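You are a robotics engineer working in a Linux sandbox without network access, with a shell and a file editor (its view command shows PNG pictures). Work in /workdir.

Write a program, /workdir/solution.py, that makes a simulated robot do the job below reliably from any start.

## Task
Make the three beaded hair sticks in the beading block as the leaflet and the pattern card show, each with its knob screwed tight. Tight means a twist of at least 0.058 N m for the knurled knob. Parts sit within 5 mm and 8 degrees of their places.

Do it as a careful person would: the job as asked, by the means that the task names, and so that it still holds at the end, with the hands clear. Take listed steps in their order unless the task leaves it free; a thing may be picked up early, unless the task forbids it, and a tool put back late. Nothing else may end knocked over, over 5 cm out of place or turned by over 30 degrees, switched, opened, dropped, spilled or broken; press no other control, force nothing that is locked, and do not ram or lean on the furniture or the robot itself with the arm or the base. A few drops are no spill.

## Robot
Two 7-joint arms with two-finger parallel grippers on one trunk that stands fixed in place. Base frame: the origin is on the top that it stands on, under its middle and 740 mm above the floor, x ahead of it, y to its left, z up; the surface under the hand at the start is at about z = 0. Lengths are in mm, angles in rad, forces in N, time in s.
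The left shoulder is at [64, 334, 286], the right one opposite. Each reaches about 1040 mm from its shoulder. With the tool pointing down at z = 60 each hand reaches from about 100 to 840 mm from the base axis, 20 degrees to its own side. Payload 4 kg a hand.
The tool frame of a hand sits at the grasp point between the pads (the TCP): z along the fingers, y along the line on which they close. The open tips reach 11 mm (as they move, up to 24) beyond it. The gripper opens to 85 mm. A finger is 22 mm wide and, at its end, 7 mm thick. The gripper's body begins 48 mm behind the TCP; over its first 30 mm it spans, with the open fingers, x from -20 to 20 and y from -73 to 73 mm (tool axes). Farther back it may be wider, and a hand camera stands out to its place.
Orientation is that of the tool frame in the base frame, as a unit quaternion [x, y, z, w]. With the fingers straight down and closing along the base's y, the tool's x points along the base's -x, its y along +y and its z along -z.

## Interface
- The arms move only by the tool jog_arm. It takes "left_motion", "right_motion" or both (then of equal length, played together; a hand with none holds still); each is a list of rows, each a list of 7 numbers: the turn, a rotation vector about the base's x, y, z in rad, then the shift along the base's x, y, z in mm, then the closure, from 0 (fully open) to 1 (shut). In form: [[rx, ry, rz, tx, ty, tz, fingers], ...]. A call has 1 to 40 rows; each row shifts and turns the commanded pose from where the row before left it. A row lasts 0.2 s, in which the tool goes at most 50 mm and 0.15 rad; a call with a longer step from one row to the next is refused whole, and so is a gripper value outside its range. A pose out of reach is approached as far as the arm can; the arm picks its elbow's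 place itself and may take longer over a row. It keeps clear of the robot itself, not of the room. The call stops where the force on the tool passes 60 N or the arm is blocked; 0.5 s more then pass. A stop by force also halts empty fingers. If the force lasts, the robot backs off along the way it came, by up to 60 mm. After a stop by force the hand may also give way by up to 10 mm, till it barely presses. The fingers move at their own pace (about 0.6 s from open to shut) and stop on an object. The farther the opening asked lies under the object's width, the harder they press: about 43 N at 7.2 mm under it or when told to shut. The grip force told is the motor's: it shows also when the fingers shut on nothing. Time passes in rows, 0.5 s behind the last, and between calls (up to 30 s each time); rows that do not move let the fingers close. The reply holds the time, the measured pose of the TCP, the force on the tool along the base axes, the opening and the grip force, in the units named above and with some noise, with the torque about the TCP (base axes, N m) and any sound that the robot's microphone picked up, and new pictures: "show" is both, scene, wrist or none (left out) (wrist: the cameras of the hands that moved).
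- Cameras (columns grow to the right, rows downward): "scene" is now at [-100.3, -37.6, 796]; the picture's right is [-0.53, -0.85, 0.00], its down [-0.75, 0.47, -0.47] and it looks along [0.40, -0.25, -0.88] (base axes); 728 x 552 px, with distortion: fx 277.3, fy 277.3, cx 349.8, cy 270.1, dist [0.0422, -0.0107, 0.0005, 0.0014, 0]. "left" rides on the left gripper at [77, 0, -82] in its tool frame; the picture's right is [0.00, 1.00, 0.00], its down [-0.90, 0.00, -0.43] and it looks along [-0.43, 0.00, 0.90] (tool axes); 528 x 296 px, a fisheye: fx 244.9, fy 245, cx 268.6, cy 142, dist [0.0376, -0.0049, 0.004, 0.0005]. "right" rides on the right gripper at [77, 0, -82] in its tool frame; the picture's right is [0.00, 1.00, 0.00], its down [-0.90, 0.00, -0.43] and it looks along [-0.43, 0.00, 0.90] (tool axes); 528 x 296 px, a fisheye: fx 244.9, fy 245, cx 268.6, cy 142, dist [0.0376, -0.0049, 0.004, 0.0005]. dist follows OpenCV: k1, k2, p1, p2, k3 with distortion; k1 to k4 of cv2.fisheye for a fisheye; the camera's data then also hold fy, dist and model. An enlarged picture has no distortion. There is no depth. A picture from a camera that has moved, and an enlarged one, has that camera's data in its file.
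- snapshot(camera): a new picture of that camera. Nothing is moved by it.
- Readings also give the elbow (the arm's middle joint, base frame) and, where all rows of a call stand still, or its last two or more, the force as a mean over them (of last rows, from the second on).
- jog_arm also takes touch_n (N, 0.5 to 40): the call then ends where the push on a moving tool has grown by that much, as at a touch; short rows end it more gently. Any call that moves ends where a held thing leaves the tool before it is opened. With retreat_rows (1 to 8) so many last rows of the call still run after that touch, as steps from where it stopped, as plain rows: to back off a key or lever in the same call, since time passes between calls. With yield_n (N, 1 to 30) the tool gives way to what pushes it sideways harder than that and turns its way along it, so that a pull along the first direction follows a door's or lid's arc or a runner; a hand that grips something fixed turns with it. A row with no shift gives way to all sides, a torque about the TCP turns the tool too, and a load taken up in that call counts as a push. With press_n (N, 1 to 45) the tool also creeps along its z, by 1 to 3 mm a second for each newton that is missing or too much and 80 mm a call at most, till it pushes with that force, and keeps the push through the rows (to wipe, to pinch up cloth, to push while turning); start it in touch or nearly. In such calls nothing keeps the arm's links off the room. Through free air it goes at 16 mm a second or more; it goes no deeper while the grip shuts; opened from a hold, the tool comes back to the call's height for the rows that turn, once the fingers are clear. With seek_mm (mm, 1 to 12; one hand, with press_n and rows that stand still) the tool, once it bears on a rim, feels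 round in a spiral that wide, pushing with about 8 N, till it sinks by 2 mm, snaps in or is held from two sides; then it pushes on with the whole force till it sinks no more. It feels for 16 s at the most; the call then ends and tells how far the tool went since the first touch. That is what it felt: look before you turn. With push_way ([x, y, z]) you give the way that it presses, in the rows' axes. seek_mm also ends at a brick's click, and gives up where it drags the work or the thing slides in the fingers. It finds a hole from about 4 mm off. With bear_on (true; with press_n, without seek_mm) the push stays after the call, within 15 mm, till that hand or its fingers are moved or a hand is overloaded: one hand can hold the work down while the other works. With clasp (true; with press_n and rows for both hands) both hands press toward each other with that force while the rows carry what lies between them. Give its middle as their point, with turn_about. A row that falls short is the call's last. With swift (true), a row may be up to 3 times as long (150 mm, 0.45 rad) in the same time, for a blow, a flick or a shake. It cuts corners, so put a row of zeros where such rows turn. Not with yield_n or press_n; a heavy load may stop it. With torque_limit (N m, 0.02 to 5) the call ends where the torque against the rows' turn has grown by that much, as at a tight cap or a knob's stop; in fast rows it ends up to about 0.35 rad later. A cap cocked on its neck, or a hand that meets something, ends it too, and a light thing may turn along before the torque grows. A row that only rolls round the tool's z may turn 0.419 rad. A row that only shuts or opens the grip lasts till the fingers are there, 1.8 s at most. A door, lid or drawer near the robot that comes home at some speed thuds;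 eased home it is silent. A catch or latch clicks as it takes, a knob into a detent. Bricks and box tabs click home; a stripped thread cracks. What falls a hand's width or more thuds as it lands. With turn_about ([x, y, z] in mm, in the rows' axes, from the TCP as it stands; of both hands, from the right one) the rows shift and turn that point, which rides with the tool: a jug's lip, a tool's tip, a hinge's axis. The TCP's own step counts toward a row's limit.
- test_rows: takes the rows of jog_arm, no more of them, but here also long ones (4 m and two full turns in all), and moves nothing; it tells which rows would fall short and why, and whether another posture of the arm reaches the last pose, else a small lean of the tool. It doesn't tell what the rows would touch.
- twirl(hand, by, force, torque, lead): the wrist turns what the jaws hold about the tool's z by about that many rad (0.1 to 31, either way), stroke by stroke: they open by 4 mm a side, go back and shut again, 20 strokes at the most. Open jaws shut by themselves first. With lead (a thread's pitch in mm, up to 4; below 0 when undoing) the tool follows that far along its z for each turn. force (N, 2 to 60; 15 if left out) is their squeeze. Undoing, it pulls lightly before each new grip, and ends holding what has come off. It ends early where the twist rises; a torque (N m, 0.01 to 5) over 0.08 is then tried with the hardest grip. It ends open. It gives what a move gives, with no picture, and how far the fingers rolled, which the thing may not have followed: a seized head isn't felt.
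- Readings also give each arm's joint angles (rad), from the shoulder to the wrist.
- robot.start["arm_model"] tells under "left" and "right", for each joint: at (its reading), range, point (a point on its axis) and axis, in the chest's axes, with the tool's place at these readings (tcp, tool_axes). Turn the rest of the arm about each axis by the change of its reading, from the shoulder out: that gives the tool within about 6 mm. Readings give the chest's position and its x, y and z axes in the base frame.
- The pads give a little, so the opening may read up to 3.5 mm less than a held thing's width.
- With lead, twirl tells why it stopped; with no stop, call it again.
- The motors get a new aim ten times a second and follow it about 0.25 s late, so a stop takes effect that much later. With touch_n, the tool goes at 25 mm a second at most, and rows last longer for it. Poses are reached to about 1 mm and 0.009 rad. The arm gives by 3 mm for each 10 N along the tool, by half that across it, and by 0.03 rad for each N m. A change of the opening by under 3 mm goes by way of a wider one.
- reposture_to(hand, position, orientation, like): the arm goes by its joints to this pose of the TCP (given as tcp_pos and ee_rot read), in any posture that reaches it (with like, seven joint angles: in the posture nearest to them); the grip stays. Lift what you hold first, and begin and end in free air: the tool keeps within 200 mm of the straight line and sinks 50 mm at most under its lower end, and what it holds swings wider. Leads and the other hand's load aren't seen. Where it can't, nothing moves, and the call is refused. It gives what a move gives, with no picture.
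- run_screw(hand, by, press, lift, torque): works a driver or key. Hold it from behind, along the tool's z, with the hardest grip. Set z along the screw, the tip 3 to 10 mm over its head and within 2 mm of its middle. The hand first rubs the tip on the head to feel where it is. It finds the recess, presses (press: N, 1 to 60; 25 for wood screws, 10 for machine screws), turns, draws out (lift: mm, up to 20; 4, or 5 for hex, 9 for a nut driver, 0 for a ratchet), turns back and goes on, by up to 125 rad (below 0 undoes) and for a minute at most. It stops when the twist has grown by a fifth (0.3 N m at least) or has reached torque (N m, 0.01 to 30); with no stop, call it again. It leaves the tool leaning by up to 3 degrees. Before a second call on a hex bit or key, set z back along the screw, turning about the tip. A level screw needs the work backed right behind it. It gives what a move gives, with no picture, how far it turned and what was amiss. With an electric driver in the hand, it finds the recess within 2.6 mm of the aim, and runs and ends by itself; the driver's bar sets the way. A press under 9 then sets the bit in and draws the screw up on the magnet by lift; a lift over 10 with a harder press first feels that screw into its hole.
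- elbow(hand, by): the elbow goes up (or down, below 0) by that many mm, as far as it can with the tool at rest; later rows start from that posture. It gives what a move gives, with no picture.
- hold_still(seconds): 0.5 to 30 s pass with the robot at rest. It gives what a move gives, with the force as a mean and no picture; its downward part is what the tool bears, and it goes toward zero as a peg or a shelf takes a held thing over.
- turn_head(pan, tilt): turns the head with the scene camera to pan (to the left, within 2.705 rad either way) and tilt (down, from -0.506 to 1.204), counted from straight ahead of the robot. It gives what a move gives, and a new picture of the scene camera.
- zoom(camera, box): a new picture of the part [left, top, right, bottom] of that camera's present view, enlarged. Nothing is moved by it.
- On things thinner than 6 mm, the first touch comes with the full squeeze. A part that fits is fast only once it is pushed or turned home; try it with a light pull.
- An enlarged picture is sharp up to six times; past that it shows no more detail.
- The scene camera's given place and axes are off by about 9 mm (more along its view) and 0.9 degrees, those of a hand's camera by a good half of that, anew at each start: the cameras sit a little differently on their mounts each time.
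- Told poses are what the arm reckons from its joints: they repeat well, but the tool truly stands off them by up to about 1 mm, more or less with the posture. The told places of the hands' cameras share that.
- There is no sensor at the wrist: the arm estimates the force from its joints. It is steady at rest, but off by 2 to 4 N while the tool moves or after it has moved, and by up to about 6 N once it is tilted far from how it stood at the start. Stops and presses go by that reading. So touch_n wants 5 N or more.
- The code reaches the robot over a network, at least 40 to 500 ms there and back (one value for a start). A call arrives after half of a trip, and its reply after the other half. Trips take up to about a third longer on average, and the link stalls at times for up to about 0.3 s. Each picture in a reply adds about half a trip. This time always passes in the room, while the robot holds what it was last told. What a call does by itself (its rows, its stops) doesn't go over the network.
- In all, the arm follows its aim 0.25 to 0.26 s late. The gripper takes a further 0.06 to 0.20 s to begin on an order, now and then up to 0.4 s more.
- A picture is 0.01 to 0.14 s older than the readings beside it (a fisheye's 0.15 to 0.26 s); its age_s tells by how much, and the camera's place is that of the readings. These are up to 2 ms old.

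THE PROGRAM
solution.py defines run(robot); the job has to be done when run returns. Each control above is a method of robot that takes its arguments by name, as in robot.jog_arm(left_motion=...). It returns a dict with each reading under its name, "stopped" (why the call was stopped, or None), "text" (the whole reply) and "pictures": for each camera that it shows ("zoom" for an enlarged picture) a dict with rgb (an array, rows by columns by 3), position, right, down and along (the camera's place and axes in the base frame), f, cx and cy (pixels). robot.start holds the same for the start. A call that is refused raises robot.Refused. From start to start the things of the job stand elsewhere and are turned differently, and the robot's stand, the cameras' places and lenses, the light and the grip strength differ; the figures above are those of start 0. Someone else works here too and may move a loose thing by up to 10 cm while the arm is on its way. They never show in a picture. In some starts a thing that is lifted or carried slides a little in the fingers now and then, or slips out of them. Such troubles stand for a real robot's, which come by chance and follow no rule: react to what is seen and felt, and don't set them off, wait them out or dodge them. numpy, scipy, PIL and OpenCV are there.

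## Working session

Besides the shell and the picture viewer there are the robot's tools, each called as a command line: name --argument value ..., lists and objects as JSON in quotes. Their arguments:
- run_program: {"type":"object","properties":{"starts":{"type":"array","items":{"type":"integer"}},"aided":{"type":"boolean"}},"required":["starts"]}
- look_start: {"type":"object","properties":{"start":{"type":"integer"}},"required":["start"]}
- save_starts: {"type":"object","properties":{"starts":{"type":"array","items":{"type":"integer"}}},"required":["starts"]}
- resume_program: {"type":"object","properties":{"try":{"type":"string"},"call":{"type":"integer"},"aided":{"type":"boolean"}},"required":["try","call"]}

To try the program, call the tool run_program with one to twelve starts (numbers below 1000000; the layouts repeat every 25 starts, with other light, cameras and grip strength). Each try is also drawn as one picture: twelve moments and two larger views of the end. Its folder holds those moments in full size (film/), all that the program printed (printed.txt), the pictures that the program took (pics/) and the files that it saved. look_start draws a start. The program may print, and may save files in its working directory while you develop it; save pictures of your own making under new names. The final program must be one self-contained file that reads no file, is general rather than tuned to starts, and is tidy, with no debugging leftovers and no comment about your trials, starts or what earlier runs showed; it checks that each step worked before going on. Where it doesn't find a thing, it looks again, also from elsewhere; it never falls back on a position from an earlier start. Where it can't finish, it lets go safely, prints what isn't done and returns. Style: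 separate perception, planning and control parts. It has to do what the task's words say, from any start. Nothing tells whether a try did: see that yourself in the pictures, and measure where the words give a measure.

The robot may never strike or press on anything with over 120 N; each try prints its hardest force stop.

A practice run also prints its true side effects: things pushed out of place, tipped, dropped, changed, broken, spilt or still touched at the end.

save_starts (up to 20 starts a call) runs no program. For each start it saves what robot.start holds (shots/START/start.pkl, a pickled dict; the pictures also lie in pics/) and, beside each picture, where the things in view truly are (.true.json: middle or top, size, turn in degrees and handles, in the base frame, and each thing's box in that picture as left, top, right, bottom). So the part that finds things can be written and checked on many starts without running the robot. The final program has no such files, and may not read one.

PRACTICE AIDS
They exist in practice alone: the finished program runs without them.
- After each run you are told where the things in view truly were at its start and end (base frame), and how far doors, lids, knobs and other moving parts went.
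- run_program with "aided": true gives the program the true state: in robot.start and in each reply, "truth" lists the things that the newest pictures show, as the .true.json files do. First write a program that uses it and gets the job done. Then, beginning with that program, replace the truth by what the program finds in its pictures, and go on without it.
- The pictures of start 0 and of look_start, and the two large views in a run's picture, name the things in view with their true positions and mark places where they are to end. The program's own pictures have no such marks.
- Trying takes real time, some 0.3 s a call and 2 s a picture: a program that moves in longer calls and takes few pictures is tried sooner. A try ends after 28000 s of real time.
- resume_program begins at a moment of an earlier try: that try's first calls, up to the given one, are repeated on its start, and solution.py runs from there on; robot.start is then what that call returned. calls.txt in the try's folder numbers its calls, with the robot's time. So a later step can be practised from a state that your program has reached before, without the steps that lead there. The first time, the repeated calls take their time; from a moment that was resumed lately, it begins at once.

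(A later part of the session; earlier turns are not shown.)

```bash
cd /workdir; cat dev/src/42_build.py dev/src/43_run.py; cat dev/w_log.py dev/mk.sh; cat dev/mock.py
```

```text
class Threading:
    """The right hand's work on a stick: it brings a bead or a knob down the pin."""
    NUDGES = [(0, 0), (0, 0), (1.1, 0), (-1.1, 0), (0, 0), (0, 1.1), (0, -1.1)]

    def __init__(self, station, survey, supply):
        self.station, self.survey, self.supply = station, survey, supply
        self.picker, self.hand = supply.picker, station.right

    def come_over(self, stack, stage):
        shape, station = self.picker.shape, self.station
        plans = threading_plans(station.planner(self.hand, stack), station.bench, stack, shape,
                                self.picker.held, shape.width + 8)
        return station.reach(self.hand, plans, stage, stack)

    def sight(self, stack, facing):
        """Bring the held part's pose up to date, and give the pin's tip, both from one picture."""
        hand, picker, shape = self.hand, self.picker, self.picker.shape
        for rise in (CLEARANCE, CLEARANCE + 10):
            hand.glide(over_pin(shape, picker.held, facing, stack.tip - 4 * heading(facing), rise))
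            view = hand.close_up([stack.tip, carry(hand.pose, picker.held[:3, 3])], 12)
            fit = measure_held(shape, picker.held, hand.pose, view)
            if fit.quality > 0.3:
                picker.held = fit.pose
            if abs(picker.held[2, 2]) < math.cos(0.3):
                raise Trouble(f"the {picker.colour} part sits askew in the fingers")
            if (tip := measure_tip(view, stack.hole, stack.bare)) is not None:
                return tip
        raise Trouble("the pin's tip is not to be seen")

    def sunk(self, stack, tool):
        """How far the held part's underside is below the pin's tip at a pose of the tool."""
        return stack.tip[2] + self.picker.shape.height / 2 - carry(tool, self.picker.held[:3, 3])[2]

    def note_rest(self, stack, tool):
        """Where the held part has rested on the pin's tip shows how high it really sits in the fingers."""
        self.picker.held = moved(self.picker.held, self.sunk(stack, tool) * tool[2, :3])

    def put_on(self, stack, plan, enough):
        """Get the held part onto the pin: `enough` mm lower than where it would rest on the tip."""
        hand, picker, shape = self.hand, self.picker, self.picker.shape
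        facing, depth, has_touched = azimuth(plan.way[1][:3, 0]), self.sunk(stack, plan.way[2]), False
        try:
            for nudge in self.NUDGES:
                tip = self.sight(stack, facing) + carry(frame((0, 0, 0), heading(facing)), (*nudge, 0))
                hand.line_up(over_pin(shape, picker.held, facing, tip, 5))
                bottom = moved(hand.aim, -(depth + 5) * UP)
                hand.feel_to(bottom, 1.0 if shape is KNOB else 2.2, 6)
                if (sunk := self.sunk(stack, hand.pose)) > enough:
                    if shape is not KNOB and depth - sunk > 8:
                        hand.feel_to(bottom, 2.2, 8)
                    return
                if sunk < 0 or not has_touched:
                    self.note_rest(stack, hand.pose)
                has_touched = True
                hand.glide(moved(hand.aim, 12 * UP))
            raise Trouble(f"the {picker.colour} part does not go onto the pin")
        except Trouble:
            self.station.shun(plan)
            self.rise(plan)
            raise

    def rise(self, plan, stage=0):
        self.hand.glide(moved(self.hand.aim, (plan.way[stage][2, 3] - self.hand.aim[2, 3]) * UP), step=25)

    def add_bead(self, stack):
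        colour = stack.wanted[stack.beads]
        self.supply.fetch(colour)
        plan = self.come_over(stack, 0)
        self.put_on(stack, plan, enough=6)
        self.hand.open_to(plan.opening)
        stack.beads += 1
        self.rise(plan)
        if not self.is_on_top(stack, colour) and self.is_left_over(colour):
            stack.beads -= 1
            raise Trouble(f"the {colour} bead is not on its stick")

    def is_on_top(self, stack, colour):
        shape = KIT[colour]
        floor = stack.seat - shape.height
        view = self.hand.close_up(at_height(stack.hole, floor + shape.height / 2), 20)
        return is_shown(locate(shape, upright_poses(shape, stack.hole, floor), [view], 8), colour, view)

    def is_left_over(self, colour):
        """Whether the table holds more beads of a colour than it did without this one."""
        def count():
            return sum(part.colour == colour and part.is_sure for part in self.station.bench.parts)

        before = count()
        self.survey.search()
        return count() > before


class Screwing:
    """Both hands' work: the left holds the stick, which would spin in its hole, and the right turns the knob."""
    ROLL, ROWS, STROKES = 0.41, 12, 8
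    STROKE_END = -ROLL * ROWS / 2
    TWIST = 1.3 * TIGHT
    # The twist in N m that the stick withstands for each newton of the grip, and of a push against its hole.
    GRIP_HOLD, HOLE_HOLD = 0.003, 0.002
    WIDE, LOOSE, LIGHT = KNOB.width + 22, KNOB.width + 5, KNOB.width - 2.4

    def __init__(self, station, survey, threading):
        self.station, self.survey, self.threading = station, survey, threading
        self.picker, self.turner, self.holder = threading.picker, station.right, station.left

    def add_knob(self, stack):
        station = self.station
        if not stack.capped and (self.turner.load is None or self.picker.shape is not KNOB):
            self.threading.supply.fetch("brass")
        self.survey.rest(self.turner)
        behind = azimuth(station.bench.block[:3, 1]) + deg(15)
        hold = station.reach(self.holder, holding_plans(station.planner(self.holder, stack), stack, behind), 1, stack)
        try:
            if self.holder.feel_to(hold.way[2], 5, 10) > 5:
                station.shun(hold)
                raise Trouble("something is in the way of the left hand")
            self.screw_on(stack, hold)
        finally:
            self.holder.ease()
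            self.holder.open_to(hold.opening)
            self.survey.rest(self.turner)
            self.holder.glide(hold.way[1], hold.way[0], step=25)

    def screw_on(self, stack, hold):
        plan = self.threading.come_over(stack, 0)
        try:
            if stack.capped:
                self.hold(hold)
            else:
                self.start(stack, plan, hold)
            self.brace(1.25 * self.TWIST - self.GRIP_HOLD * self.holder.squeeze)
            self.run_down(stack)
            self.tighten(stack)
            knob, views = self.find_knob(stack)
            gap = measure_gap(stack.hole, knob, KIT[stack.wanted[-1]], views)
        finally:
            if stack.capped:
                self.turner.open_to(plan.opening)
            self.threading.rise(plan)
        stack.tight = gap < THREAD_RUN / 2
        if not stack.tight:
            raise Trouble("the knob is not down on its beads")

    def hold(self, plan):
        if not self.holder.grip(7, 7):
            self.station.shun(plan)
            raise Trouble("the left hand has no hold of the stick")

    def brace(self, missing):
        """Where the grip holds too little twist, let the friction in the hole make up what is missing."""
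        if missing > 0:
            self.turner.open_to(self.WIDE)
            self.holder.bear(min(missing / self.HOLE_HOLD, 20))

    def start(self, stack, plan, hold):
        """Put the knob on while the stick can still give way; then right the stick, hold it and turn once."""
        hand = self.turner
        self.threading.put_on(stack, plan, enough=1.8)
        rested = hand.pose
        hand.glide(moved(hand.aim, at_height(stack.hole - carry(hand.pose, self.picker.held[:3, 3]), 0)), step=1.5)
        self.hold(hold)
        stack.capped = True
        axis = frame(carry(hand.aim, self.picker.held[:3, 3]))
        hand.glide(*(moved(axis, -self.lead(turn) * UP, -turn * UP) @ inverse(axis) @ hand.aim
                     for turn in np.arange(0.13, max(hand.joints[6] - self.STROKE_END, 1), 0.13)))
        if not self.resists_pull():
            stack.capped = False
            self.threading.note_rest(stack, rested)
            raise Trouble("the knob has not caught its thread")

    def resists_pull(self):
        hand, start = self.turner, self.turner.aim
        if hand.feel_to(moved(start, 10 * UP), 1, 7) < 4:
            return False
        hand.glide(start)
        return True

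    @staticmethod
    def lead(turn):
        return turn / (2 * math.pi) * THREAD_PITCH

    def find_knob(self, stack):
        """The knob's middle, and the views of it from two sides; the wrist is left at a stroke's end."""
        hand, views = self.turner, []
        hand.open_to(self.WIDE)
        for angle in (self.STROKE_END + 1.6, self.STROKE_END):
            turn = angle - hand.joints[6]
            count = math.ceil(abs(turn) / self.ROLL + 1e-6)
            hand.jog([[*(-turn / count * hand.aim[:3, 2]), 0, 0, 0, hand.closure]] * count)
            views.append(hand.close_up(stack.tip, 18))
        if (knob := measure_knob(stack.hole, stack.seat, views)) is None:
            stack.capped = False
            raise Trouble("the knob is not on its stick")
        return knob, views

    def centre_on_knob(self, stack):
        """Bring the open fingers round the knob, with their tips above the beads."""
        hand = self.turner
        place = at_height(self.find_knob(stack)[0], stack.seat + finger_reach(KNOB.width) + 4.5)
        hand.line_up(tool_pose(place, azimuth(hand.aim[:3, 0])))

    def run_down(self, stack):
        """Spin the knob down its thread with a grip so light that it slips once the knob is seated."""
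        hand = self.turner
        self.centre_on_knob(stack)
        loose, light, lead = hand.closure_for(self.LOOSE), hand.closure_for(self.LIGHT), self.lead(self.ROLL)
        stroke = ([[0, 0, self.ROLL, 0, 0, lead, loose]] * self.ROWS + [[0, 0, 0, 0, 0, 0, light]]
                  + [[0, 0, -self.ROLL, 0, 0, -lead, light]] * self.ROWS + [[0, 0, 0, 0, 0, 0, loose]])
        for _ in range(self.STROKES):
            if stopped := hand.jog(stroke):
                raise Trouble(f"the right hand was stopped: {stopped}")

    def withstands(self, by):
        """Turn the knob on with a firm grip, and tell whether it held out against the whole twist."""
        return "twist" in (self.turner.twirl(by=by, force=60, torque=self.TWIST, lead=THREAD_PITCH) or "")

    def tighten(self, stack):
        """Turn until the twist is reached, and try it once more.  If the stick turns along, brace it harder."""
        for missing in (0, 0, 0.016, 0.012):
            if missing:
                self.brace(missing)
                self.centre_on_knob(stack)
            if self.withstands(3.5) and self.withstands(1):
                return
        raise Trouble("the knob does not get tight")


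class Job:
    """The leaflet's steps in their order: the sticks, the beads layer by layer, then the knobs."""

    def __init__(self, robot):
        self.station = station = Station(robot)
        self.survey = Survey(station)
        self.sticks, self.supply = Sticks(station, self.survey), Supply(station, self.survey)
        self.threading = Threading(station, self.survey, self.supply)
        self.screwing = Screwing(station, self.survey, self.threading)

    @property
    def stacks(self):
        return self.station.bench.stacks if self.station.bench else []

    def build(self):
        station = self.station
        persist(station, self.survey.run, 2)
        for stack in sorted(self.stacks, key=lambda stack: -apart(stack.hole, station.left.arm.shoulder)):
            persist(station, functools.partial(self.sticks.stand, stack), 6)
        for _ in range(BEADS_PER_STICK):
            for stack in self.stacks:
                persist(station, functools.partial(self.threading.add_bead, stack), 8)
        for stack in self.stacks:
            persist(station, functools.partial(self.screwing.add_knob, stack), 8)

    def clear_away(self):
        """Lay down what the hands still hold, and take them away from the work."""
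        station = self.station
        has_sticks = all(stack.standing for stack in self.stacks)
        for hand, lay_down in ((station.left, self.supply.helper.put_down if has_sticks else self.sticks.put_back),
                               (station.right, self.supply.picker.put_down)):
            try:
                if hand.load is not None:
                    persist(station, lay_down, 2)
                if station.bench:
                    self.survey.rest(hand)
            except (Trouble, station.robot.Refused) as trouble:
                print(f"the {hand.side} hand stays where it is: {trouble}")

    def report(self):
        if not self.stacks:
            print("not done: none of the sticks is begun")
        for number, stack in enumerate(self.stacks, 1):
            undone = stack.undone()
            print(f"stick {number} is not done: {', '.join(undone)}" if undone else f"stick {number} is done")


def run(robot):
    job = Job(robot)
    try:
        job.build()
    except (Trouble, robot.Refused) as trouble:
        print(f"giving up: {trouble}")
    job.clear_away()
    job.report()


# ---------------- DEV WRAPPER ----------------
import pickle, traceback, sys, builtins, time
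np.set_printoptions(precision=1, suppress=True, linewidth=200)
_LOG = []
def log(*a):
    with open("log.txt", "a") as f:
        builtins.print(*a, file=f)
def print(*a):
    builtins.print(*a); log("PRINT", *a)
def _uv(P):
    P = np.array(P, float); return np.round([(P[0] - P[1]) * .5 ** .5, (P[0] + P[1]) * .5 ** .5, P[2]], 1)
class Proxy:
    def __init__(self, robot):
        self._r, self.start, self.Refused, self.n, self.cpu, self.truth, self.t = robot, robot.start, robot.Refused, 0, time.process_time(), None, 0
    def __getattr__(self, name):
        f = getattr(self._r, name)
        def call(**k):
            think = time.process_time() - self.cpu
            fr = sys._getframe(1); chain = []
            while fr and len(chain) < 9:
                if fr.f_code.co_name not in ("call", "<genexpr>", "<listcomp>", "<module>", "jog", "_picture", "enlarge", "_enter", "swing", "can_go"): chain.append(fr.f_code.co_name)
                fr = fr.f_back
            chain = "<".join(chain[:chain.index("persist")] if "persist" in chain else chain)
            side = k.get("hand") or k.get("camera") or ("left" if "left_motion" in k else "right")
            brief = {a: (len(b) if a.endswith("motion") else b) for a, b in k.items() if a not in ("position", "orientation", "like", "hand", "camera")}
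            try:
                r = f(**k)
            except self.Refused as e:
                log("   REFUSED", name, side, chain, _uv(k["position"]) if "position" in k else "", np.round(k.get("like", []), 2).tolist(), e); self.cpu = time.process_time(); raise
            self.n += 1; self.t = r.get("t", self.t)
            if r.get("truth"): self.truth = r["truth"]
            s = f"{self.n:4d} t={self.t:6.1f} cpu={think:4.1f} {name[:5]} {side[0]} {list(brief.values())}"
            if f"{side}_tcp_pos" in r and name != "test_rows":
                s += f" {_uv(r[side + '_tcp_pos'])} o={r[side + '_opening']} g={r[side + '_grasp_force']:.0f} F={np.array(r[side + '_ft_force'])}"
                if name == "reposture_to": s += f" q={np.round(r[side + '_joint angles'], 2).tolist()} dq={np.abs(np.array(r[side + '_joint angles']) - k['like']).max():.2f}"
            if name == "test_rows" and "short" in r["text"]: s += " " + r["text"][:200]
            if r.get("stopped"): s += " STOP " + r["stopped"][:60]
            for line in r["text"].split("\n"):
                if "sound" in line.lower() or "rolled" in line: s += " | " + line[:100]
            log(s, chain); self.cpu = time.process_time()
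            return r
        return call
def state_of(job):
    st = job.station; b = st.bench
    def part(p): return (p.colour, p.place.tolist(), p.votes)
    return dict(block=b.block.tolist(), stacks=[(s.hole.tolist(), s.wanted, bool(s.standing), s.beads, bool(s.capped), bool(s.tight)) for s in b.stacks],
                boards=[(x.pose.tolist(), int(x.width)) for x in b.boards],
                mat=b.mat and b.mat.pose.tolist(),
                parts=[part(p) for p in b.parts], sticks=[(s.pose.tolist(), s.seen_from.tolist()) for s in b.sticks],
                cradle=[(c.pose.tolist(), c.half.tolist(), c.pad) for c in b.cradle],
                seats=[st.left.seat.tolist(), st.right.seat.tolist()], joints=[st.left.joints.tolist(), st.right.joints.tolist()],
                openings=[st.left.opening, st.right.opening], call=st.robot.n)
def bench_of(d):
    A = np.array
    return Bench(A(d["block"]), [Stack(A(s[0]), tuple(s[1]), *s[2:]) for s in d["stacks"]], [Board(A(x[0]), x[1]) for x in d["boards"]],
                 Mat(A(d["mat"])) if d["mat"] and len(d["mat"]) == 4 else None, [Part(c, A(p), v) for c, p, v in d["parts"]],
                 [Stick(A(p), A(e)) for p, e in d["sticks"]], [Box(A(p), h, pad) for p, h, pad in d["cradle"]])
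def save_state(job):
    import json
    if job.station.bench is not None:
        with open("states.jsonl", "a") as f: f.write(json.dumps(state_of(job)) + "\n")
def traced(name, show):
    f = globals()[name]
    def g(*a, **k):
        r = f(*a, **k)
        try: log("      *", name, show(r, *a, **k))
        except Exception as e: log("      *", name, "??", e)
        return r
    globals()[name] = g
def _true(P, name=""):
    T = [t for t in (JOB.station.robot.truth or []) if name in t["name"]]
    if not T: return ""
    t = min(T, key=lambda t: norm(np.array(t["centre"]) - P))
    return f"TRUE {t['name']} {_uv(t['centre'])} tilt {t.get('tilt')} yaw {t.get('yaw')}"
def _fit(f): return f"q={f.quality:.2f} at={_uv(f.place)} axis={np.round(f.pose[:3, 2], 2).tolist()}"
def _held(f): return f"q={f.quality:.2f} at={f.place} axis={np.round(f.pose[:3, 2], 3).tolist()}"
traced("measure_part", lambda r, p, *a: (p.colour, _uv(p.place), r and (r[0], _fit(r[1])), _true(p.place)))
traced("measure_held", lambda r, s, e, *a: (e[:3, 3], _held(r), _uv(carry(a[0], r.place)), _true(carry(a[0], r.place))))
traced("measure_held_stick", lambda r, e, *a: (e[:3, 3], np.round(e[:3, 2], 3).tolist(), _held(r), _uv(carry(a[0] @ r.pose, (0, 0, -22))), _true(carry(a[0], r.place), "stick")))
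traced("measure_tip", lambda r, v, h, b: None if r is None else (_uv(r), _uv(r - h), _true(h, "stick")))
traced("measure_stick", lambda r, s, *a: (_uv(s.pose[:3, 3]), None if r is None else (_uv(r[:3, 3]), np.round(r[:3, 2], 3).tolist()), _true(s.pose[:3, 3], "stick")))
traced("is_shown", lambda r, f, c, v: (r, c, round(float(sweep(f.shape, f.pose, v, 1).quality), 2), colour_at(v, f.place, 6), _uv(f.place), _true(f.place)))
traced("calibrate", lambda r, v, h, d: (len(v), None if r is None else [_uv(x).tolist() for x in carry(r, HOLES)], v and v[0].seat[:3, 3]))
_persist = persist
def persist(station, step, tries):
    log("==== STEP", getattr(step, "func", step).__name__, [_uv(a.hole) for a in getattr(step, "args", [])], "t", station.robot.t)
    r = _persist(station, step, tries)
    save_state(JOB)
    STEPS.append(1)
    if len(STEPS) == STOP_AFTER: raise Trouble("dev stop")
    return r
STEPS, STOP_AFTER = [], 0
_Job = Job
def Job(robot):
    global JOB
    JOB = _Job(robot); return JOB
_run = run
def guarded(f, robot):
    try: f(Proxy(robot))
    except Exception:
        log(traceback.format_exc()); builtins.print(traceback.format_exc()[-700:])
def run(robot): guarded(_run, robot)
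traced("measure_gap", lambda r, h, k, *a: (round(r, 1), _uv(k), _true(k)))
#!/bin/bash
cd /workdir; cat "$@" > solution.py
python - <<'P'
import builtins,symtable
src=open('solution.py').read(); g={}; exec(compile(src,'s','exec'),g)
def walk(t):
    for s in t.get_symbols():
        if s.is_global() and s.is_referenced() and s.get_name() not in g and not hasattr(builtins,s.get_name()) and s.get_name()!='JOB' and t.get_name()!='top': print('undefined',s.get_name(),t.get_name())
    for c in t.get_children(): walk(c)
walk(symtable.symtable(src,'s','exec'))
P
exec(open('/workdir/dev/lib.py').read())
import types, traceback
class Refused(Exception): pass
class MockRobot:
    Refused=Refused
    def __init__(s):
        s.start=dict(START0); s.arm={k:Arm(START0,k) for k in('left','right')}; s.fine={k:Arm(START0,k) for k in('left','right')}
        for a in s.fine.values(): a.SWIVELS=np.arange(-1.5,1.5,.02)[:,None]
        s.q={k:np.array(START0['arm_model'][k]['at']) for k in s.arm}; s.pose={k:s.arm[k].place(s.q[k])[2][0] for k in s.arm}; s.open={k:85. for k in s.arm}; s.t=0; s.notes=[]
        s.start.update(s.reply()); s.start['pictures']={k:pic(f'/workdir/start0/pics/000_{k}') for k in s.arm}
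        for k in s.arm:
            c=s.pose[k]@frame((77,0,-82),(0,1,0),(-.43,0,.9)); s.start['pictures'][k].update(position=c[:3,3],right=c[:3,0],along=c[:3,2])
    def reply(s):
        r={'stopped':None,'t':s.t}
        for k in s.arm: r.update({k+'_ee_rot':Rotation.from_matrix(s.pose[k][:3,:3]).as_quat(),k+'_tcp_pos':s.pose[k][:3,3].copy(),k+'_joint angles':s.q[k].copy(),k+'_opening':s.open[k],k+'_ft_force':np.zeros(3),k+'_grasp_force':25})
        return r
    def follow(s,k,rows):
        p,q,P=s.pose[k],s.q[k],[]
        for r in rows:
            g=moved(p,r[3:6],r[:3]); P+=between(p,g,40,.3); p=g
        a=s.fine[k]; J=a.postures(np.array(P)); ok=True
        for i in range(len(P)):
            c=J[:,i]; d=np.sum((c-q)**2,1)+1e3*(a.slack(c).min(1)<0); q2=c[np.argmin(d)]; ok&=d.min()<4; q=q2
        return p,q,ok
    def jog_arm(s,left_motion=None,right_motion=None,**o):
        k='left' if left_motion else 'right'; rows=np.array(left_motion or right_motion); assert len(rows)<=40
        assert norm(rows[:,3:6],axis=1).max()<=50 and (norm(rows[:,:3],axis=1).max()<=.15 or np.abs(rows[:,:2]).max()<1e-6)
        s.pose[k],s.q[k],ok=s.follow(k,rows); s.open[k]=85*(1-rows[-1,6]) if rows[-1,6]<1 else s.width[k]; s.t+=.2*len(rows)+.8
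        if not ok: s.notes.append('jog limit '+k)
        return s.reply()
    def test_rows(s,left_motion=None,right_motion=None):
        return {'text':'ok' if s.follow('left' if left_motion else 'right',np.array(left_motion or right_motion))[2] else 'short'}
    def reposture_to(s,hand,position,orientation,like):
        s.t+=1.5+3*np.abs(np.array(like)-s.q[hand]).max(); s.q[hand]=np.array(like); p=np.eye(4); p[:3,:3]=Rotation.from_quat(orientation).as_matrix(); p[:3,3]=position; s.pose[hand]=p; return s.reply()
    def hold_still(s,seconds): return s.reply()
    def twirl(s,**k): s.open['right']=21; return {**s.reply(),'stopped':'twist'}
    width={'left':12,'right':14}
def load_bench(s):
    d=pickle.load(open(f'/workdir/dev/bench{s}.pkl','rb'))
    b=Bench(d['block'],[Stack(*x) for x in d['stacks']],[Board(*x) for x in d['boards']],Mat(d['mat']),[Part(*x) for x in d['parts'] if x[2]>2 or (x[0]=='brass' and x[2]>1)],[Stick(*x) for x in d['sticks']])
    b.cradle=[x.cradle() for x in b.sticks]; return b
TRUE={}
def true_fit(part,mat):
    if part not in TRUE:
        z=MAT_HEIGHT*(mat.inside(part.place)>0); sh=part.shape; rng=np.random.default_rng(int(part.place[0]*10))
        lying=rng.random()<LYING and part.votes<100
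        TRUE[part]=Fit(sh,frame(at_height(part.place,z+sh.width/2),UP,heading(rng.random()*6.28)) if lying else frame(at_height(part.place,z+sh.height/2),heading(rng.random()*6.28)),1,1)
    return TRUE[part]
LYING=0
def measure_part(part,views,mat): return part.colour,true_fit(part,mat)
def measure_stick(st,views): return frame(W(191.5,min((-32,-80,-128),key=lambda v:abs(v-uv(st.pose[:3,3])[1])),20),UP,W(1,0,0))
def measure_held(shape,e,tool,view): return Fit(shape,e,1,1)
def measure_held_stick(e,tool,views): return Fit(STICK,e,1,1)
def measure_tip(view,hole,bare): return at_height(hole,tip_height(hole))+(3,-3,0)
Hand._picture=lambda s,*a,**k: types.SimpleNamespace(told=s.pose@CAMERA_MOUNT,eye=(s.pose@CAMERA_MOUNT)[:3,3])
Hand.enlarge=lambda s,*a: s._picture()
Hand.look=lambda s: s._picture()
Survey.note_parts_around=lambda *a:None
Threading.is_on_top=lambda *a:True
def locate(shape,guesses,views,reach): return Fit(shape,guesses[0][0],1,1)
def is_shown(*a): return True
def measure_gap(*a): return 0
Screwing.resists_pull=lambda s:True
def _grip(s,least,most): s.robot.width[s.side]=most; s.jog([[0,0,0,0,0,0,1]]); return True
Hand.grip=_grip
_reach=Station.reach; TRACE=[]
def reach(s,hand,plans,stage=0,but=None):
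    t=time.time(); t0=s.robot.t; who=sys._getframe(1).f_code.co_name
    try: p=_reach(s,hand,plans,stage,but)
    except Blocked: TRACE.append(f'{who}:BLOCKED[{time.time()-t:.1f}]'); raise
    e=p.way[-1] if who!='insert' else p.way[2]; pl=s.planner(hand,but)
    lean=math.degrees(math.atan2(e[2,0],-e[2,2])); face=math.degrees(wrap(azimuth(e[:3,0]*math.cos(deg(lean))+e[:3,2]*math.sin(deg(lean)))-azimuth(s.bench.block[:3,0])))
    TRACE.append(f'{who}:f{face:.0f} l{lean:.0f} c{p.cost:.0f} g{pl.hand_gap(e,p.opening):.0f} z{e[2,3]:.0f} {s.robot.t-t0:.0f}s'+(f' [cpu{time.time()-t:.1f}]' if time.time()-t>1.5 else ''))
    return p
Station.reach=reach
_persist=persist
def persist(station,step,tries):
    TRACE.clear(); name=getattr(step,'func',step).__name__; st=getattr(step,'args',[None])[0]; t0=station.robot.t; tag=''
    if name in('add_bead','add_knob'):
        c=st.wanted[st.beads] if name=='add_bead' else 'brass'; p=max([p for p in station.bench.parts if p.colour==c],key=lambda p:p.votes); tag=f'{c}@{uv(p.place)[:2].round().astype(int).tolist()}'
    try: return _persist(station,step,tries)
    finally:
        if VERBOSE or any('BLOCKED' in x for x in TRACE) or station.robot.notes: print(f'  {name} {st and round(uv(st.hole)[0])} {tag} {station.robot.t-t0:.0f}s |',' | '.join(TRACE),set(station.robot.notes) or '')
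        station.robot.notes.clear()
VERBOSE=True
def simulate(b):
    robot=MockRobot(); job=Job(robot); job.station.bench=b
    def run():
        for h in(job.station.left,job.station.right): h.glide(moved(h.aim,40*UP)); job.survey.rest(h)
        list(job.survey.visit(job.station.left,Survey.HOLE_STATIONS['left'][-1:]))
    job.survey.run=run
    try: job.build()
    except Trouble as e: print('GAVE UP',e)
    job.clear_away(); return job
if __name__=='__main__':
    VERBOSE=sys.argv[1]=='v'
    for s in map(int,sys.argv[2:]):
        t=time.time(); print('== layout',s); job=simulate(load_bench(s)); print('   sim',round(job.station.robot.t),'cpu',round(time.time()-t))
```

```bash
cd /workdir; cat dev/lib.py; cat runs/031_start39/log.txt | cut -c1-260 | tail -60; ls runs/031_start39 | head -20
```

```text
import glob, json, pickle, os, time, sys
src=''.join(open(f).read() for f in sorted(glob.glob('/workdir/dev/src/*.py')))
exec(compile(src,'sol','exec'))
np.set_printoptions(precision=2,suppress=True,linewidth=200)
K2=.5**.5
def W(u,v,z): return np.array([(u+v)*K2,(v-u)*K2,z])
def uv(P):
    P=np.array(P,float); return np.stack([(P[...,0]-P[...,1])*K2,(P[...,0]+P[...,1])*K2,P[...,2]],-1)
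def pic(f):
    f=f[:-4] if f.endswith('.png') else f
    d=json.load(open(f+'.json')); d['rgb']=cv2.imread(f+'.png')[...,::-1].copy(); return d
def view(f,seat=None):
    v=View(pic(f),np.eye(4) if seat is None else seat); v.name=f.split('/')[-1]; return v
SEAT0=moved(np.eye(4),(-1.7,-2.33,3.49),np.array([-.26,-.46,-.32])/100)
def img(v): return np.clip(v.rgb[...,::-1]*255,0,255).astype(np.uint8).copy()
def draw(im,v,fit,col=(0,0,255),s=1):
    m,sp,w=fit.shape.edges(fit.pose,v.eye)
    for a,b in zip(v.project(m-sp/2),v.project(m+sp/2)):
        cv2.line(im,tuple((((a+.5)*s-.5)*16).astype(int)),tuple((((b+.5)*s-.5)*16).astype(int)),col,1,cv2.LINE_AA,4)
    return im
def crop(im,v,P,mm=16,out=300):
    c=v.project(P); h=mm*v.scale(np.array(P,float)); k=out/(2*h)
    return cv2.warpAffine(im,np.array([[k,0,out/2-k*c[0]],[0,k,out/2-k*c[1]]]),(out,out),flags=cv2.INTER_CUBIC)
def show(v,fits,P=None,mm=16,out=300,text=''):
    P=fits[0].place if P is None else P
    o=crop(img(v),v,P,mm,out); c=v.project(P); k=out/(2*mm*v.scale(np.array(P,float)))
    for fit,col in zip(fits,[(0,0,255),(255,0,0),(0,200,0)]):
        m,sp,w=fit.shape.edges(fit.pose,v.eye)
        for a,b in zip(v.project(m-sp/3),v.project(m+sp/3)):
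            cv2.line(o,tuple((((a-c)*k+out/2)*16).astype(int)),tuple((((b-c)*k+out/2)*16).astype(int)),col,1,cv2.LINE_AA,4)
    cv2.putText(o,text,(3,13),0,.42,(0,0,0),3); cv2.putText(o,text,(3,13),0,.42,(255,255,255),1)
    return o
def sheet(ims,cols=6,f='/workdir/dev/m.png'):
    H=max(i.shape[0] for i in ims); Wd=max(i.shape[1] for i in ims)
    ims=[np.pad(i,((0,H-i.shape[0]),(0,Wd-i.shape[1]),(0,0))) for i in ims]; ims+=[ims[0]*0]*(-len(ims)%cols)
    cv2.imwrite(f,np.vstack([np.hstack(ims[k:k+cols]) for k in range(0,len(ims),cols)]))
def to8(rgb): return np.clip(rgb[...,::-1]*255,0,255).astype(np.uint8).copy()
def truths(s):
    out={}
    for f in glob.glob(f'/workdir/shots/{s}/pics/*.true.json'):
        for t in json.load(open(f))['things']: out[tuple(t['centre'])]=t
    return list(out.values())
def data(s):
    F=sorted(glob.glob(f'/workdir/runs/019_start{s}/pics/*.png')); c=pickle.load(open(f'/workdir/dev/cal{s}.pkl','rb')); seat=c['seat']
    return [view(f,seat['s' if i in(2,3) else 'l' if i==0 or i>=26 else 'r']) for i,f in enumerate(F)],c['hr']
_w=open('/workdir/dev/w_log.py').read(); exec(_w[_w.index('def bench_of'):_w.index('def save_state')])
def states(run): return [json.loads(l) for l in open(f'/workdir/runs/{run}/states.jsonl')]
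def survey_views(run):
    seats={'left':np.eye(4),'right':np.eye(4)}; out=[]; side='right'
    for f in sorted(glob.glob(f'/workdir/runs/{run}/pics/*.png'))[3:]:
        k=f[:-4].split('_')[-1]; side=side if k=='zoom' else k
        out.append(view(f,seats[side])); out[-1].side=side
    R=[v for v in out if v.side=='right']; L=[v for v in out if v.side=='left']
    wide=[v for v in R[:15] if v.fisheye]; b=calibrate(wide+R[15:20],find_block(wide[-1],W(430,-40,0),170),20)
    if L: calibrate(L[:5],b,.7)
    return dict(board=R[:3],table=R[3:15],calr=R[15:20],stick=L[:1],call=L[1:5],seats=seats,block=b)
exec(open('/workdir/dev/start0.py').read())
SURVEYS={**{s:f'021_start{s}' for s in range(4)},**{s:f'022_start{s}' for s in range(4,12)}}
  64 t= 113.7 cpu= 0.0 hold_ r [0.5] [ 549.  -190.6  240.2] o=60.5 g=0 F=[-0.9 -0.8  0.6] wait<look<calibrate<run
  65 t= 113.7 cpu= 0.0 snaps l [] look<calibrate<run
  66 t= 119.0 cpu= 0.1 repos l [] [466.3 116.5 625.2] o=85.0 g=0 F=[ 2.   2.9 -8.8] q=[1.0, 0.15, -0.11, 1.65, -0.68, -0.27, 0.43] dq=0.03 reach<go_to<visit<calibrate<run
  67 t= 122.5 cpu= 0.0 repos l [] [389.2 -41.3 129.8] o=85.0 g=0 F=[-0.3 -0.4 -4.5] q=[1.33, 0.77, -0.27, 1.72, -1.52, -0.65, 1.07] dq=0.02 reach<go_to<visit<calibrate<run
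  68 t= 123.9 cpu= 0.0 hold_ r [0.5] [ 549.  -190.6  240.2] o=60.5 g=0 F=[0.2 0.6 0.8] wait<look<calibrate<run
  69 t= 123.9 cpu= 0.0 snaps l [] look<calibrate<run
  70 t= 129.0 cpu= 0.2 repos l [] [521.5  52.5 633.1] o=85.0 g=0 F=[ 0.7  1.  -8.6] q=[1.0, 0.31, -0.08, 1.32, -0.67, 0.09, -0.04] dq=0.02 reach<go_to<visit<calibrate<run
  71 t= 134.5 cpu= 0.0 repos l [] [399.2 -30.8 150.1] o=85.0 g=0 F=[-0.3  0.6 -2.8] q=[1.36, 0.99, 0.04, 0.78, 0.15, 1.36, -1.54] dq=0.03 reach<go_to<visit<calibrate<run
  72 t= 135.9 cpu= 0.0 hold_ r [0.5] [ 549.  -190.6  240.2] o=60.5 g=0 F=[-0.4  0.2  1.4] wait<look<calibrate<run
  73 t= 135.9 cpu= 0.0 snaps l [] look<calibrate<run
      * calibrate (5, [[354.3, -40.4, 50.2], [429.3, -40.5, 50.2], [504.3, -40.6, 50.2]], array([ 1.4,  2.3, -2.9]))
      * measure_stick (array([ 177.2, -127.3,   14.3]), (array([ 196. , -124.4,   31.3]), [0.699, -0.714, -0.033]), 'TRUE hair stick [ 169. -128.   20.] tilt 90 yaw 45.0')
      * measure_stick (array([179.2, -79.3,  14.3]), (array([190.7, -80.6,  21.2]), [0.702, -0.712, -0.013]), 'TRUE hair stick [169.  -79.9  20. ] tilt 90 yaw 45.0')
      * measure_stick (array([177.1, -31.3,  14.3]), (array([190.7, -32.6,  20.6]), [0.703, -0.711, 0.011]), 'TRUE hair stick [169.  -31.8  20. ] tilt 90 yaw 45.0')
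      * measure_stick (array([183.2, -63.3,  14.3]), None, 'TRUE hair stick [169.  -79.9  20. ] tilt 90 yaw 45.0')
      * measure_stick (array([181.2, -95.3,  14.3]), None, 'TRUE hair stick [169.  -79.9  20. ] tilt 90 yaw 45.0')
==== STEP stand [array([504.1, -40.9,  50. ])] t 135.9
  74 t= 148.5 cpu= 7.4 repos l [] [228.  -43.2 199.8] o=85.0 g=0 F=[ 0.2  1.4 -1.4] q=[1.27, 0.64, -0.03, 1.35, -0.26, 1.23, -0.38] dq=0.03 reach<take<stand
  75 t= 148.5 cpu= 0.0 test_ l [2] reach<take<stand
  76 t= 150.7 cpu= 0.0 jog_a l [1] [228.  -43.2 199.8] o=27.7 g=0 F=[-0.1  0.7 -1.2] open_to<reach<take<stand
  77 t= 152.1 cpu= 0.0 hold_ r [0.5] [ 549.  -190.6  240.2] o=60.5 g=0 F=[ 0.2 -0.3  2.2] wait<close_up<take<stand
  78 t= 152.1 cpu= 0.0 zoom l [[195, 36, 341, 182]] close_up<take<stand
      * measure_stick (array([190.7, -80.6,  21.2]), (array([190.4, -80.5,  20. ]), [0.705, -0.71, 0.0]), 'TRUE hair stick [169.  -79.9  20. ] tilt 90 yaw 45.0')
  79 t= 152.1 cpu= 0.5 test_ l [2] reach<take<stand
  80 t= 155.1 cpu= 0.0 jog_a l [3] [208.  -66.2  88.1] o=28.1 g=0 F=[-0.2  0.3 -1.1] glide<reach<take<stand
  81 t= 156.6 cpu= 0.0 hold_ r [0.5] [ 549.  -190.6  240.2] o=60.5 g=0 F=[-0.4 -0.4  1.9] wait<close_up<take<stand
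  82 t= 156.6 cpu= 0.0 zoom l [[183, 40, 350, 207]] close_up<take<stand
      * measure_stick (array([190.4, -80.5,  20. ]), (array([190.5, -80.5,  20.2]), [0.705, -0.709, 0.003]), 'TRUE hair stick [169.  -79.9  20. ] tilt 90 yaw 45.0')
  83 t= 156.6 cpu= 0.7 test_ l [2] reach<take<stand
  84 t= 159.5 cpu= 0.0 jog_a l [1] [208.  -66.2  87.9] o=28.1 g=0 F=[ 0.4  0.  -2.2] glide<reach<take<stand
  85 t= 162.6 cpu= 0.0 jog_a l [11, 8] [197.8 -77.3  34.9] o=27.7 g=0 F=[-3.2  0.2 -0.9] feel_to<pick_up<take<stand
  86 t= 164.2 cpu= 0.0 jog_a l [1] [198.1 -77.1  35.3] o=11.7 g=27 F=[-2.6 -0.2 -1.9] grip<pick_up<take<stand
  87 t= 166.4 cpu= 0.0 jog_a l [6] [228.2 -41.8 199. ] o=11.7 g=26 F=[ 0.  -0.9 -3. ] glide<pick_up<take<stand
  88 t= 173.6 cpu= 0.3 repos l [] [489.2 -37.  308.6] o=11.7 g=27 F=[ 0.6  1.2 -7.3] q=[1.33, 0.67, 0.0, 1.82, -0.4, -0.78, 0.24] dq=0.01 reach<insert<stand
  89 t= 175.2 cpu= 0.0 repos l [] [489.1 -36.7 238.4] o=11.7 g=27 F=[ 1.6  1.5 -7.6] q=[1.32, 0.82, -0.01, 1.85, -0.35, -0.94, 0.17] dq=0.01 reach<insert<stand
  90 t= 175.2 cpu= 0.0 test_ l [4] reach<insert<stand
  91 t= 177.1 cpu= 0.0 jog_a l [2] [489.4 -36.8 181.7] o=11.7 g=27 F=[ 2.7  1.  -6.3] glide<reach<insert<stand
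  92 t= 178.4 cpu= 0.0 hold_ r [0.5] [ 549.  -190.6  240.2] o=60.5 g=0 F=[ 0.2 -0.9  2. ] wait<look<measure<insert<stand
  93 t= 178.4 cpu= 0.0 snaps l [] look<measure<insert<stand
  94 t= 180.6 cpu= 0.0 hold_ r [0.5] [ 549.  -190.6  240.2] o=60.5 g=0 F=[ 0.1 -0.8  1.7] wait<close_up<measure<insert<stand
  95 t= 180.6 cpu= 0.0 zoom r [[225, 111, 401, 287]] close_up<measure<insert<stand
      * measure_held_stick (array([-4.9, -0. , 16.5]), [0.984, -0.0, -0.176], 'q=0.61 at=[-4.6  1.  16.7] axis=[0.986, 0.001, -0.17]', array([503.8, -41.7, 152.2]), 'TRUE hair stick [504.9 -41.  152. ] tilt 0 yaw -34.0')
  96 t= 180.6 cpu= 0.6 test_ l [4] reach<insert<stand
  97 t= 183.3 cpu= 0.0 jog_a l [1] [489.3 -35.5 182. ] o=11.7 g=27 F=[ 3.6  1.7 -6.9] glide<reach<insert<stand
  98 t= 187.5 cpu= 0.0 jog_a l [16, 10] [489.2 -35.9 126.5] o=11.7 g=26 F=[ 0.5  0.1 -8.7] feel_to<insert<stand
  99 t= 189.8 cpu= 0.0 jog_a l [7, 10] [489.3 -35.8 118.3] o=11.7 g=26 F=[ 1.4  0.8 -6.1] feel_to<insert<stand
 100 t= 191.2 cpu= 0.0 jog_a l [1] [489.  -36.1 117.1] o=27.7 g=0 F=[ 2.4  0.1 -8.5] open_to<insert<stand
 101 t= 193.5 cpu= 0.0 jog_a l [7] [459.8 -28.5 241.9] o=27.7 g=0 F=[ 2.4  2.1 -5. ] glide<insert<stand
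==== STEP stand [array([429.1, -41. ,  50. ])] t 193.5
PRINT trying again: the left hand has no way to where it is needed
PRINT trying again: the left hand has no way to where it is needed
PRINT trying again: the left hand has no way to where it is needed
PRINT trying again: the left hand has no way to where it is needed
PRINT trying again: the left hand has no way to where it is needed
PRINT giving up: the left hand has no way to where it is needed
 102 t= 203.9 cpu= 1.5 repos l [] [ 48.7 249.1 430.3] o=27.7 g=0 F=[-1.3  0.2 -3. ] q=[0.96, -0.17, 0.06, 1.62, 0.01, 1.7, -0.12] dq=0.06 reach<go_to<rest<clear_away<run<guarded<run<_run_code<_run_module_as_main
 103 t= 205.6 cpu= 0.0 jog_a l [1] [ 48.7 249.  430.1] o=60.5 g=0 F=[-1.4  0.5 -3.4] open_to<reach<go_to<rest<clear_away<run<guarded<run<_run_code
PRINT stick 1 is not done: it is not in the block, the teal bead is not on, the white bead is not on, the pink bead is not on, the yellow bead is not on, its knob is not tight
PRINT stick 2 is not done: it is not in the block, the purple bead is not on, the yellow bead is not on, the teal bead is not on, the red bead is not on, its knob is not tight
PRINT stick 3 is not done: the white bead is not on, the blue bead is not on, the green bead is not on, the pink bead is not on, its knob is not tight
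calls.txt
film
film.png
log.txt
pics
printed.txt
solution.py
states.jsonl
```

```bash
cd /workdir; cat dev/src/11_bench.py
```

```text
# ---- The block, and the seat of a hand's camera --------------------------------------

def find_block(view, centre, reach):
    """The block's frame, from three dark spots in a row on wood within `reach` of a place.

    The frame lies on the table under the middle hole, with x along the row and away from the robot.
    """
    step = 1.5
    points = grid(frame(at_height(centre, BLOCK_SIZE[2])), (-reach, reach), (-reach, reach), step)
    rgb = view.sample(points)
    hue, saturation, value = hsv(rgb)
    wood = (hue > 12) & (hue < 50) & (saturation > 0.3) & (value > 0.15)
    ring = ring_kernel(8, 14, step)
    darker = 1 - smooth(value, 1.5 / step) / (cv2.filter2D(value, -1, ring) + 0.01)
    darker *= cv2.filter2D(wood.astype(np.float32), -1, ring) > 0.9
    spots = peaks(darker, 0.12, 8)[:60]
    rows = [(min(darker[a], darker[b], darker[c]), a, b, c)
            for a, c in itertools.combinations(spots, 2)
            if abs(apart(points[a], points[c]) - 2 * HOLE_SPACING) < 9
            for b in spots if apart(points[b], (points[a] + points[c]) / 2) < 4]
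    if not rows:
        return None
    holes = np.array([points[at] for at in max(rows)[1:]])
    near, far = sorted(holes[::2], key=norm)
    return frame(at_height(holes.mean(0), 0), far - near)


def hole_ray(view, guess):
    """The direction, in the camera's own axes, of the hole near `guess`."""
    step = 0.2
    points = grid(frame(guess), (-16, 16), (-16, 16), step)
    if not view.shows(points[::20, ::20], border=2).all():
        return None
    red = smooth(view.sample(points)[..., 0], 1)
    light, dark = np.median(red), np.percentile(red, 2)
    for patch in blobs(red < (light + dark) / 2) if dark < 0.6 * light else ():
        width = 2 * step * math.sqrt(len(patch[0]) / math.pi)
        if abs(width - HOLE_WIDTH) < 2 and np.ptp(patch, axis=1).max() * step < HOLE_WIDTH + 3:
            return view.rays(view.project(points[patch].mean(0))) @ view.pose[:3, :3]
    return None


def calibrate(views, block, doubt):
    """Set the seat of the views' camera so that all see the holes alike, and give the block's frame.

    `block` is that frame as far as it is known, which is to about `doubt` mm.
    """
    def seat_of(x):
        return moved(np.eye(4), x[:3], x[3:6] / 100)

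    def block_of(x):
        return moved(block, x[6:9], x[9] / HOLE_SPACING * UP)

    def misses(x, sights):
        seat, holes = seat_of(x), carry(block_of(x), HOLES)
        seen = [(carry(inverse(told @ seat), holes[k]), ray) for told, k, ray in sights]
        off = [(point - ray * (point @ ray))[:2] / (0.1 + norm(point) / 1000) for point, ray in seen]
        return np.concatenate([*off, x / (4, 4, 6, 0.7, 0.7, 0.7, doubt, doubt, 0.4, doubt)])

    x = np.zeros(10)
    for _ in range(3):
        sights = [(view.told, k, ray) for view in views for k, hole in enumerate(carry(block_of(x), HOLES))
                  if (ray := hole_ray(view, hole)) is not None]
        if len(sights) < 5:
            return None
        best = least_squares(misses, x, loss="soft_l1", args=(sights,))
        x = best.x
        views[0].seat[:] = seat_of(x)
    return block_of(x) if len(sights) >= 10 and np.median(np.abs(best.fun)) < 1.5 else None


def numbered_forwards(views, block):
    """Whether the numerals, read from the side of the block that bears them, go along its x."""
    ink = {}
    for side in (-1, 1):
        face = block @ frame((0, side * BLOCK_SIZE[1] / 2, 0), z=(0, -1, 0))
        points = grid(face, (-100, 100), (12, 42), 1)
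        outward = side * block[:3, 1]
        view = max((view for view in views if view.shows(points[::5, ::5]).all()), default=None,
                   key=lambda view: unit(view.eye - face[:3, 3]) @ outward)
        value = smooth(hsv(view.sample(points))[2], 0.7) if view else np.ones(points.shape[:2])
        marks = np.max(1 - value / (np.median(value, axis=1, keepdims=True) + 0.01), axis=0)
        ink[side] = np.median([marks[100 + at - 8:100 + at + 8].max() for at in (-75, 0, 75)])
    return ink[-1] >= ink[1]


# ---- The leaflet and the card --------------------------------------------------------

@dataclass
class Board:
    """A printed board that leans back: x runs along its foot, y up its face, z out of it."""
    pose: np.ndarray
    width: int

    def box(self):
        return Box.spanning(self.pose, (0, 0, -120), (self.width, BOARD_LENGTH, 0), pad=6)


def print_cloud(views):
    """Printed marks that two views share, as points in space."""
    sift = cv2.SIFT_create(contrastThreshold=0.015)
    marks = []
    for view in views:
        grey = cv2.cvtColor(np.uint8(np.clip(view.rgb, 0, 1) * 255), cv2.COLOR_RGB2GRAY)
        found, looks = sift.detectAndCompute(cv2.resize(grey, None, fx=2, fy=2), None)
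        if len(found) > 1:
            marks.append((view, view.rays(np.array([mark.pt for mark in found]) / 2 - 0.25), looks))
    cloud = [np.zeros((0, 3))]
    for (one, rays, looks), (other, other_rays, other_looks) in itertools.combinations(marks, 2):
        pairs = [(first.queryIdx, first.trainIdx)
                 for first, second in cv2.BFMatcher().knnMatch(looks, other_looks, 2)
                 if first.distance < 0.8 * second.distance]
        if pairs:
            both = np.stack([rays[[a for a, _ in pairs]], other_rays[[b for _, b in pairs]]], 1)
            points = meeting_point([one.eye, other.eye], both)
            miss = norm(np.cross(points - one.eye, both[:, 0]), axis=1)
            cloud.append(points[(miss < 3) & (norm(np.cross(both[:, 0], both[:, 1]), axis=1) > 0.15)])
    return np.concatenate(cloud)


def find_boards(views):
    """The leaflet and the card: each a leaning plane that print lies on, between two edges of paper."""
    cloud = print_cloud(views)
    cloud = cloud[(cloud[:, 2] > 10) & (cloud[:, 2] < 320)]
    chance, boards = np.random.default_rng(0), []
    widths = list(BOARD_WIDTHS)
    while widths and len(cloud) >= 20:
        a, b, c = cloud[chance.integers(len(cloud), size=(3, 3000))]
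        normals = unit(np.cross(b - a, c - a))
        leaning = np.abs(np.abs(normals[:, 2]) - 0.5) < 0.2
        near = np.abs(cloud @ normals.T - np.sum(a * normals, axis=1)) < 4
        on = near[:, np.argmax(near.sum(0) * leaning)]
        for _ in range(3):
            if on.sum() < 20:
                return boards
            plane = plane_of(cloud[on])
            x, _, off = carry(inverse(plane), cloud).T
            left, width = paper_span(views, plane, x[on], widths)
            on = (np.abs(off) < 4) & (x > left) & (x < left + width)
        boards.append(Board(plane @ frame((left, 0, 0)), width))
        widths.remove(width)
        cloud = cloud[boards[-1].box().distance(cloud) > 15]
    return boards


def plane_of(points):
    """The leaning plane through points, with its origin and its x axis on the table."""
    middle = points.mean(0)
    normal = np.linalg.svd(points - middle, full_matrices=False)[2][2]
    normal *= np.sign(normal[2])
    plane = frame(middle, np.cross(UP, normal), normal)
    return plane @ frame((0, -middle[2] / plane[2, 1], 0))


def paper_span(views, plane, marks, widths):
    """The left edge and the width of a sheet: brightness steps up at one side and down at the other."""
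    start = marks.min() - max(widths)
    points = grid(plane, (start, marks.max() + max(widths)), (0, BOARD_LENGTH), (1, 3))
    tones = np.log(np.array([view.sample(points)[..., 2] for view in views]) + 0.05)
    rise = np.clip(tones[..., 6:] - tones[..., :-6], -0.08, 0.08).mean((0, 1))
    spans = []
    for width in widths:
        lefts = start + 3 + np.arange(len(rise) - width)
        covered = np.mean(np.abs(marks[:, None] - lefts - width / 2) < width / 2, axis=0)
        scores = rise[:-width] - rise[width:] + 0.05 * covered
        spans.append((scores.max(), lefts[scores.argmax()], width))
    return max(spans)[1:]


HUES = {"red": 8, "brass": 42, "yellow": 50, "green": 106, "teal": 180, "blue": 225, "purple": 265, "pink": 345}
GOLDEN, ROSY = ("brass", "yellow"), ("pink", "red")
# The colours that the light can make alike, with the middle and the spread of their hues.
FAMILIES = {GOLDEN: (46, 11), ROSY: (349, 32), ("green",): (106, 16), ("teal",): (183, 18),
            ("blue",): (226, 16), ("purple",): (266, 18)}


def alike(colour, other):
    return colour == other or any(colour in names and other in names for names in FAMILIES)


def hue_name(hues):
    """The kit's colour that is nearest to the middle one of these hues."""
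    hue = np.median(wrap(hues - 140, 360)) + 140
    return min(HUES, key=lambda name: abs(wrap(hue - HUES[name], 360)))


def colour_of(pixels):
    """The kit's colour that most of these pixels have, or None."""
    hue, saturation, value = (channel.ravel() for channel in hsv(pixels.reshape(1, -1, 3)))
    coloured = (saturation > 0.3) & (value > 0.1)
    if coloured.mean() > 0.3:
        return hue_name(hue[coloured])
    return "white" if np.median(value) > 0.3 else None


def read_pattern(rgb):
    """The beads of each stick, bottom up, on a square-on picture of the card (1 mm a pixel)."""
    _, saturation, value = hsv(rgb)
    cover = ((saturation > 0.35) & (value > 0.3)).sum(0) > 70
    columns = [run for is_column, run in runs(cover) if is_column and 25 < len(run) < 70]
    pattern = []
    for column in columns:
        middle = column[len(column) // 2]
        rows = [colour_of(row) for row in rgb[:, middle - 12:middle + 13]]
        bands = [(colour, len(run)) for colour, run in runs(rows) if len(run) >= 6]
        brass = [k for k, (colour, _) in enumerate(bands) if colour == "brass"]
        between = bands[brass[0]:brass[-1]] if brass else []
        pattern.append(tuple(colour for colour, height in between if colour != "brass" and height > 15))
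    complete = len(pattern) == 3 and all(len(beads) == BEADS_PER_STICK and None not in beads for beads in pattern)
    return tuple(pattern) if complete else None


def runs(values):
    for value, run in itertools.groupby(range(len(values)), key=values.__getitem__):
        yield value, list(run)


def find_pattern(views, boards):
    """The pattern as most views of the card have it.  Their brightest blend is free of the fingers."""
    readings = []
    for board in boards:
        points = grid(board.pose, (0, board.width), (0, BOARD_LENGTH), 1)
        pictures = np.array([view.sample(points) for view in views])
        blend = np.take_along_axis(pictures, pictures.max(3, keepdims=True).argmax(0)[None], 0)[0]
        readings += filter(None, map(read_pattern, [*pictures, blend]))
    return max(readings, key=readings.count, default=None)


# ---- The mat -------------------------------------------------------------------------

class Mat:
    """The pegged mat, from its frame on the table."""

    def __init__(self, pose):
        self.pose, self.half = pose, MAT_SIZE / 2
        self.box = Box.spanning(pose, (*-self.half, 0), (*self.half, MAT_HEIGHT), pad=0.3)
        ticks = (np.arange(PEG_SPACING / 2 - half, half, PEG_SPACING) for half in self.half)
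        self.pegs = [carry(pose, (x, y, MAT_HEIGHT + 2)) for x, y in itertools.product(*ticks)]

    def inside(self, point):
        """How far a place lies inside the mat's edge; below 0 outside."""
        return np.min(self.half - np.abs(carry(inverse(self.pose), point)[:2]))

    def inward(self, point):
        local = carry(inverse(self.pose), point)[:2]
        axis = np.argmin(self.half - np.abs(local))
        return -np.sign(local[axis]) * self.pose[:3, axis]


def find_mat(views, area):
    """The grey-blue rectangle of the mat's size within a grid of points."""
    points = area + MAT_HEIGHT * UP
    pictures = np.array([view.sample(points) for view in views])
    blueness = np.log(pictures + 0.02) @ (-1, -0.3, 1)
    blueness = np.ma.median(np.ma.array(blueness, mask=pictures.max(3) < 0.25), axis=0)
    blueness = smooth((blueness - np.ma.median(blueness)).filled(0), 1)
    found = [(15, None)]
    for level in np.arange(0.03, 0.2, 0.01):
        for patch in blobs(cv2.morphologyEx(np.uint8(blueness > level), cv2.MORPH_OPEN, np.ones((17, 17), np.uint8))):
            centre, size, angle = cv2.minAreaRect(points[patch][:, :2].astype(np.float32))
            pose = frame((*centre, 0), heading(deg(angle + 90 * (size[1] > size[0]))))
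            found.append((norm(sorted(size, reverse=True) - MAT_SIZE), Mat(pose)))
    return min(found, key=lambda entry: entry[0])[1]
```

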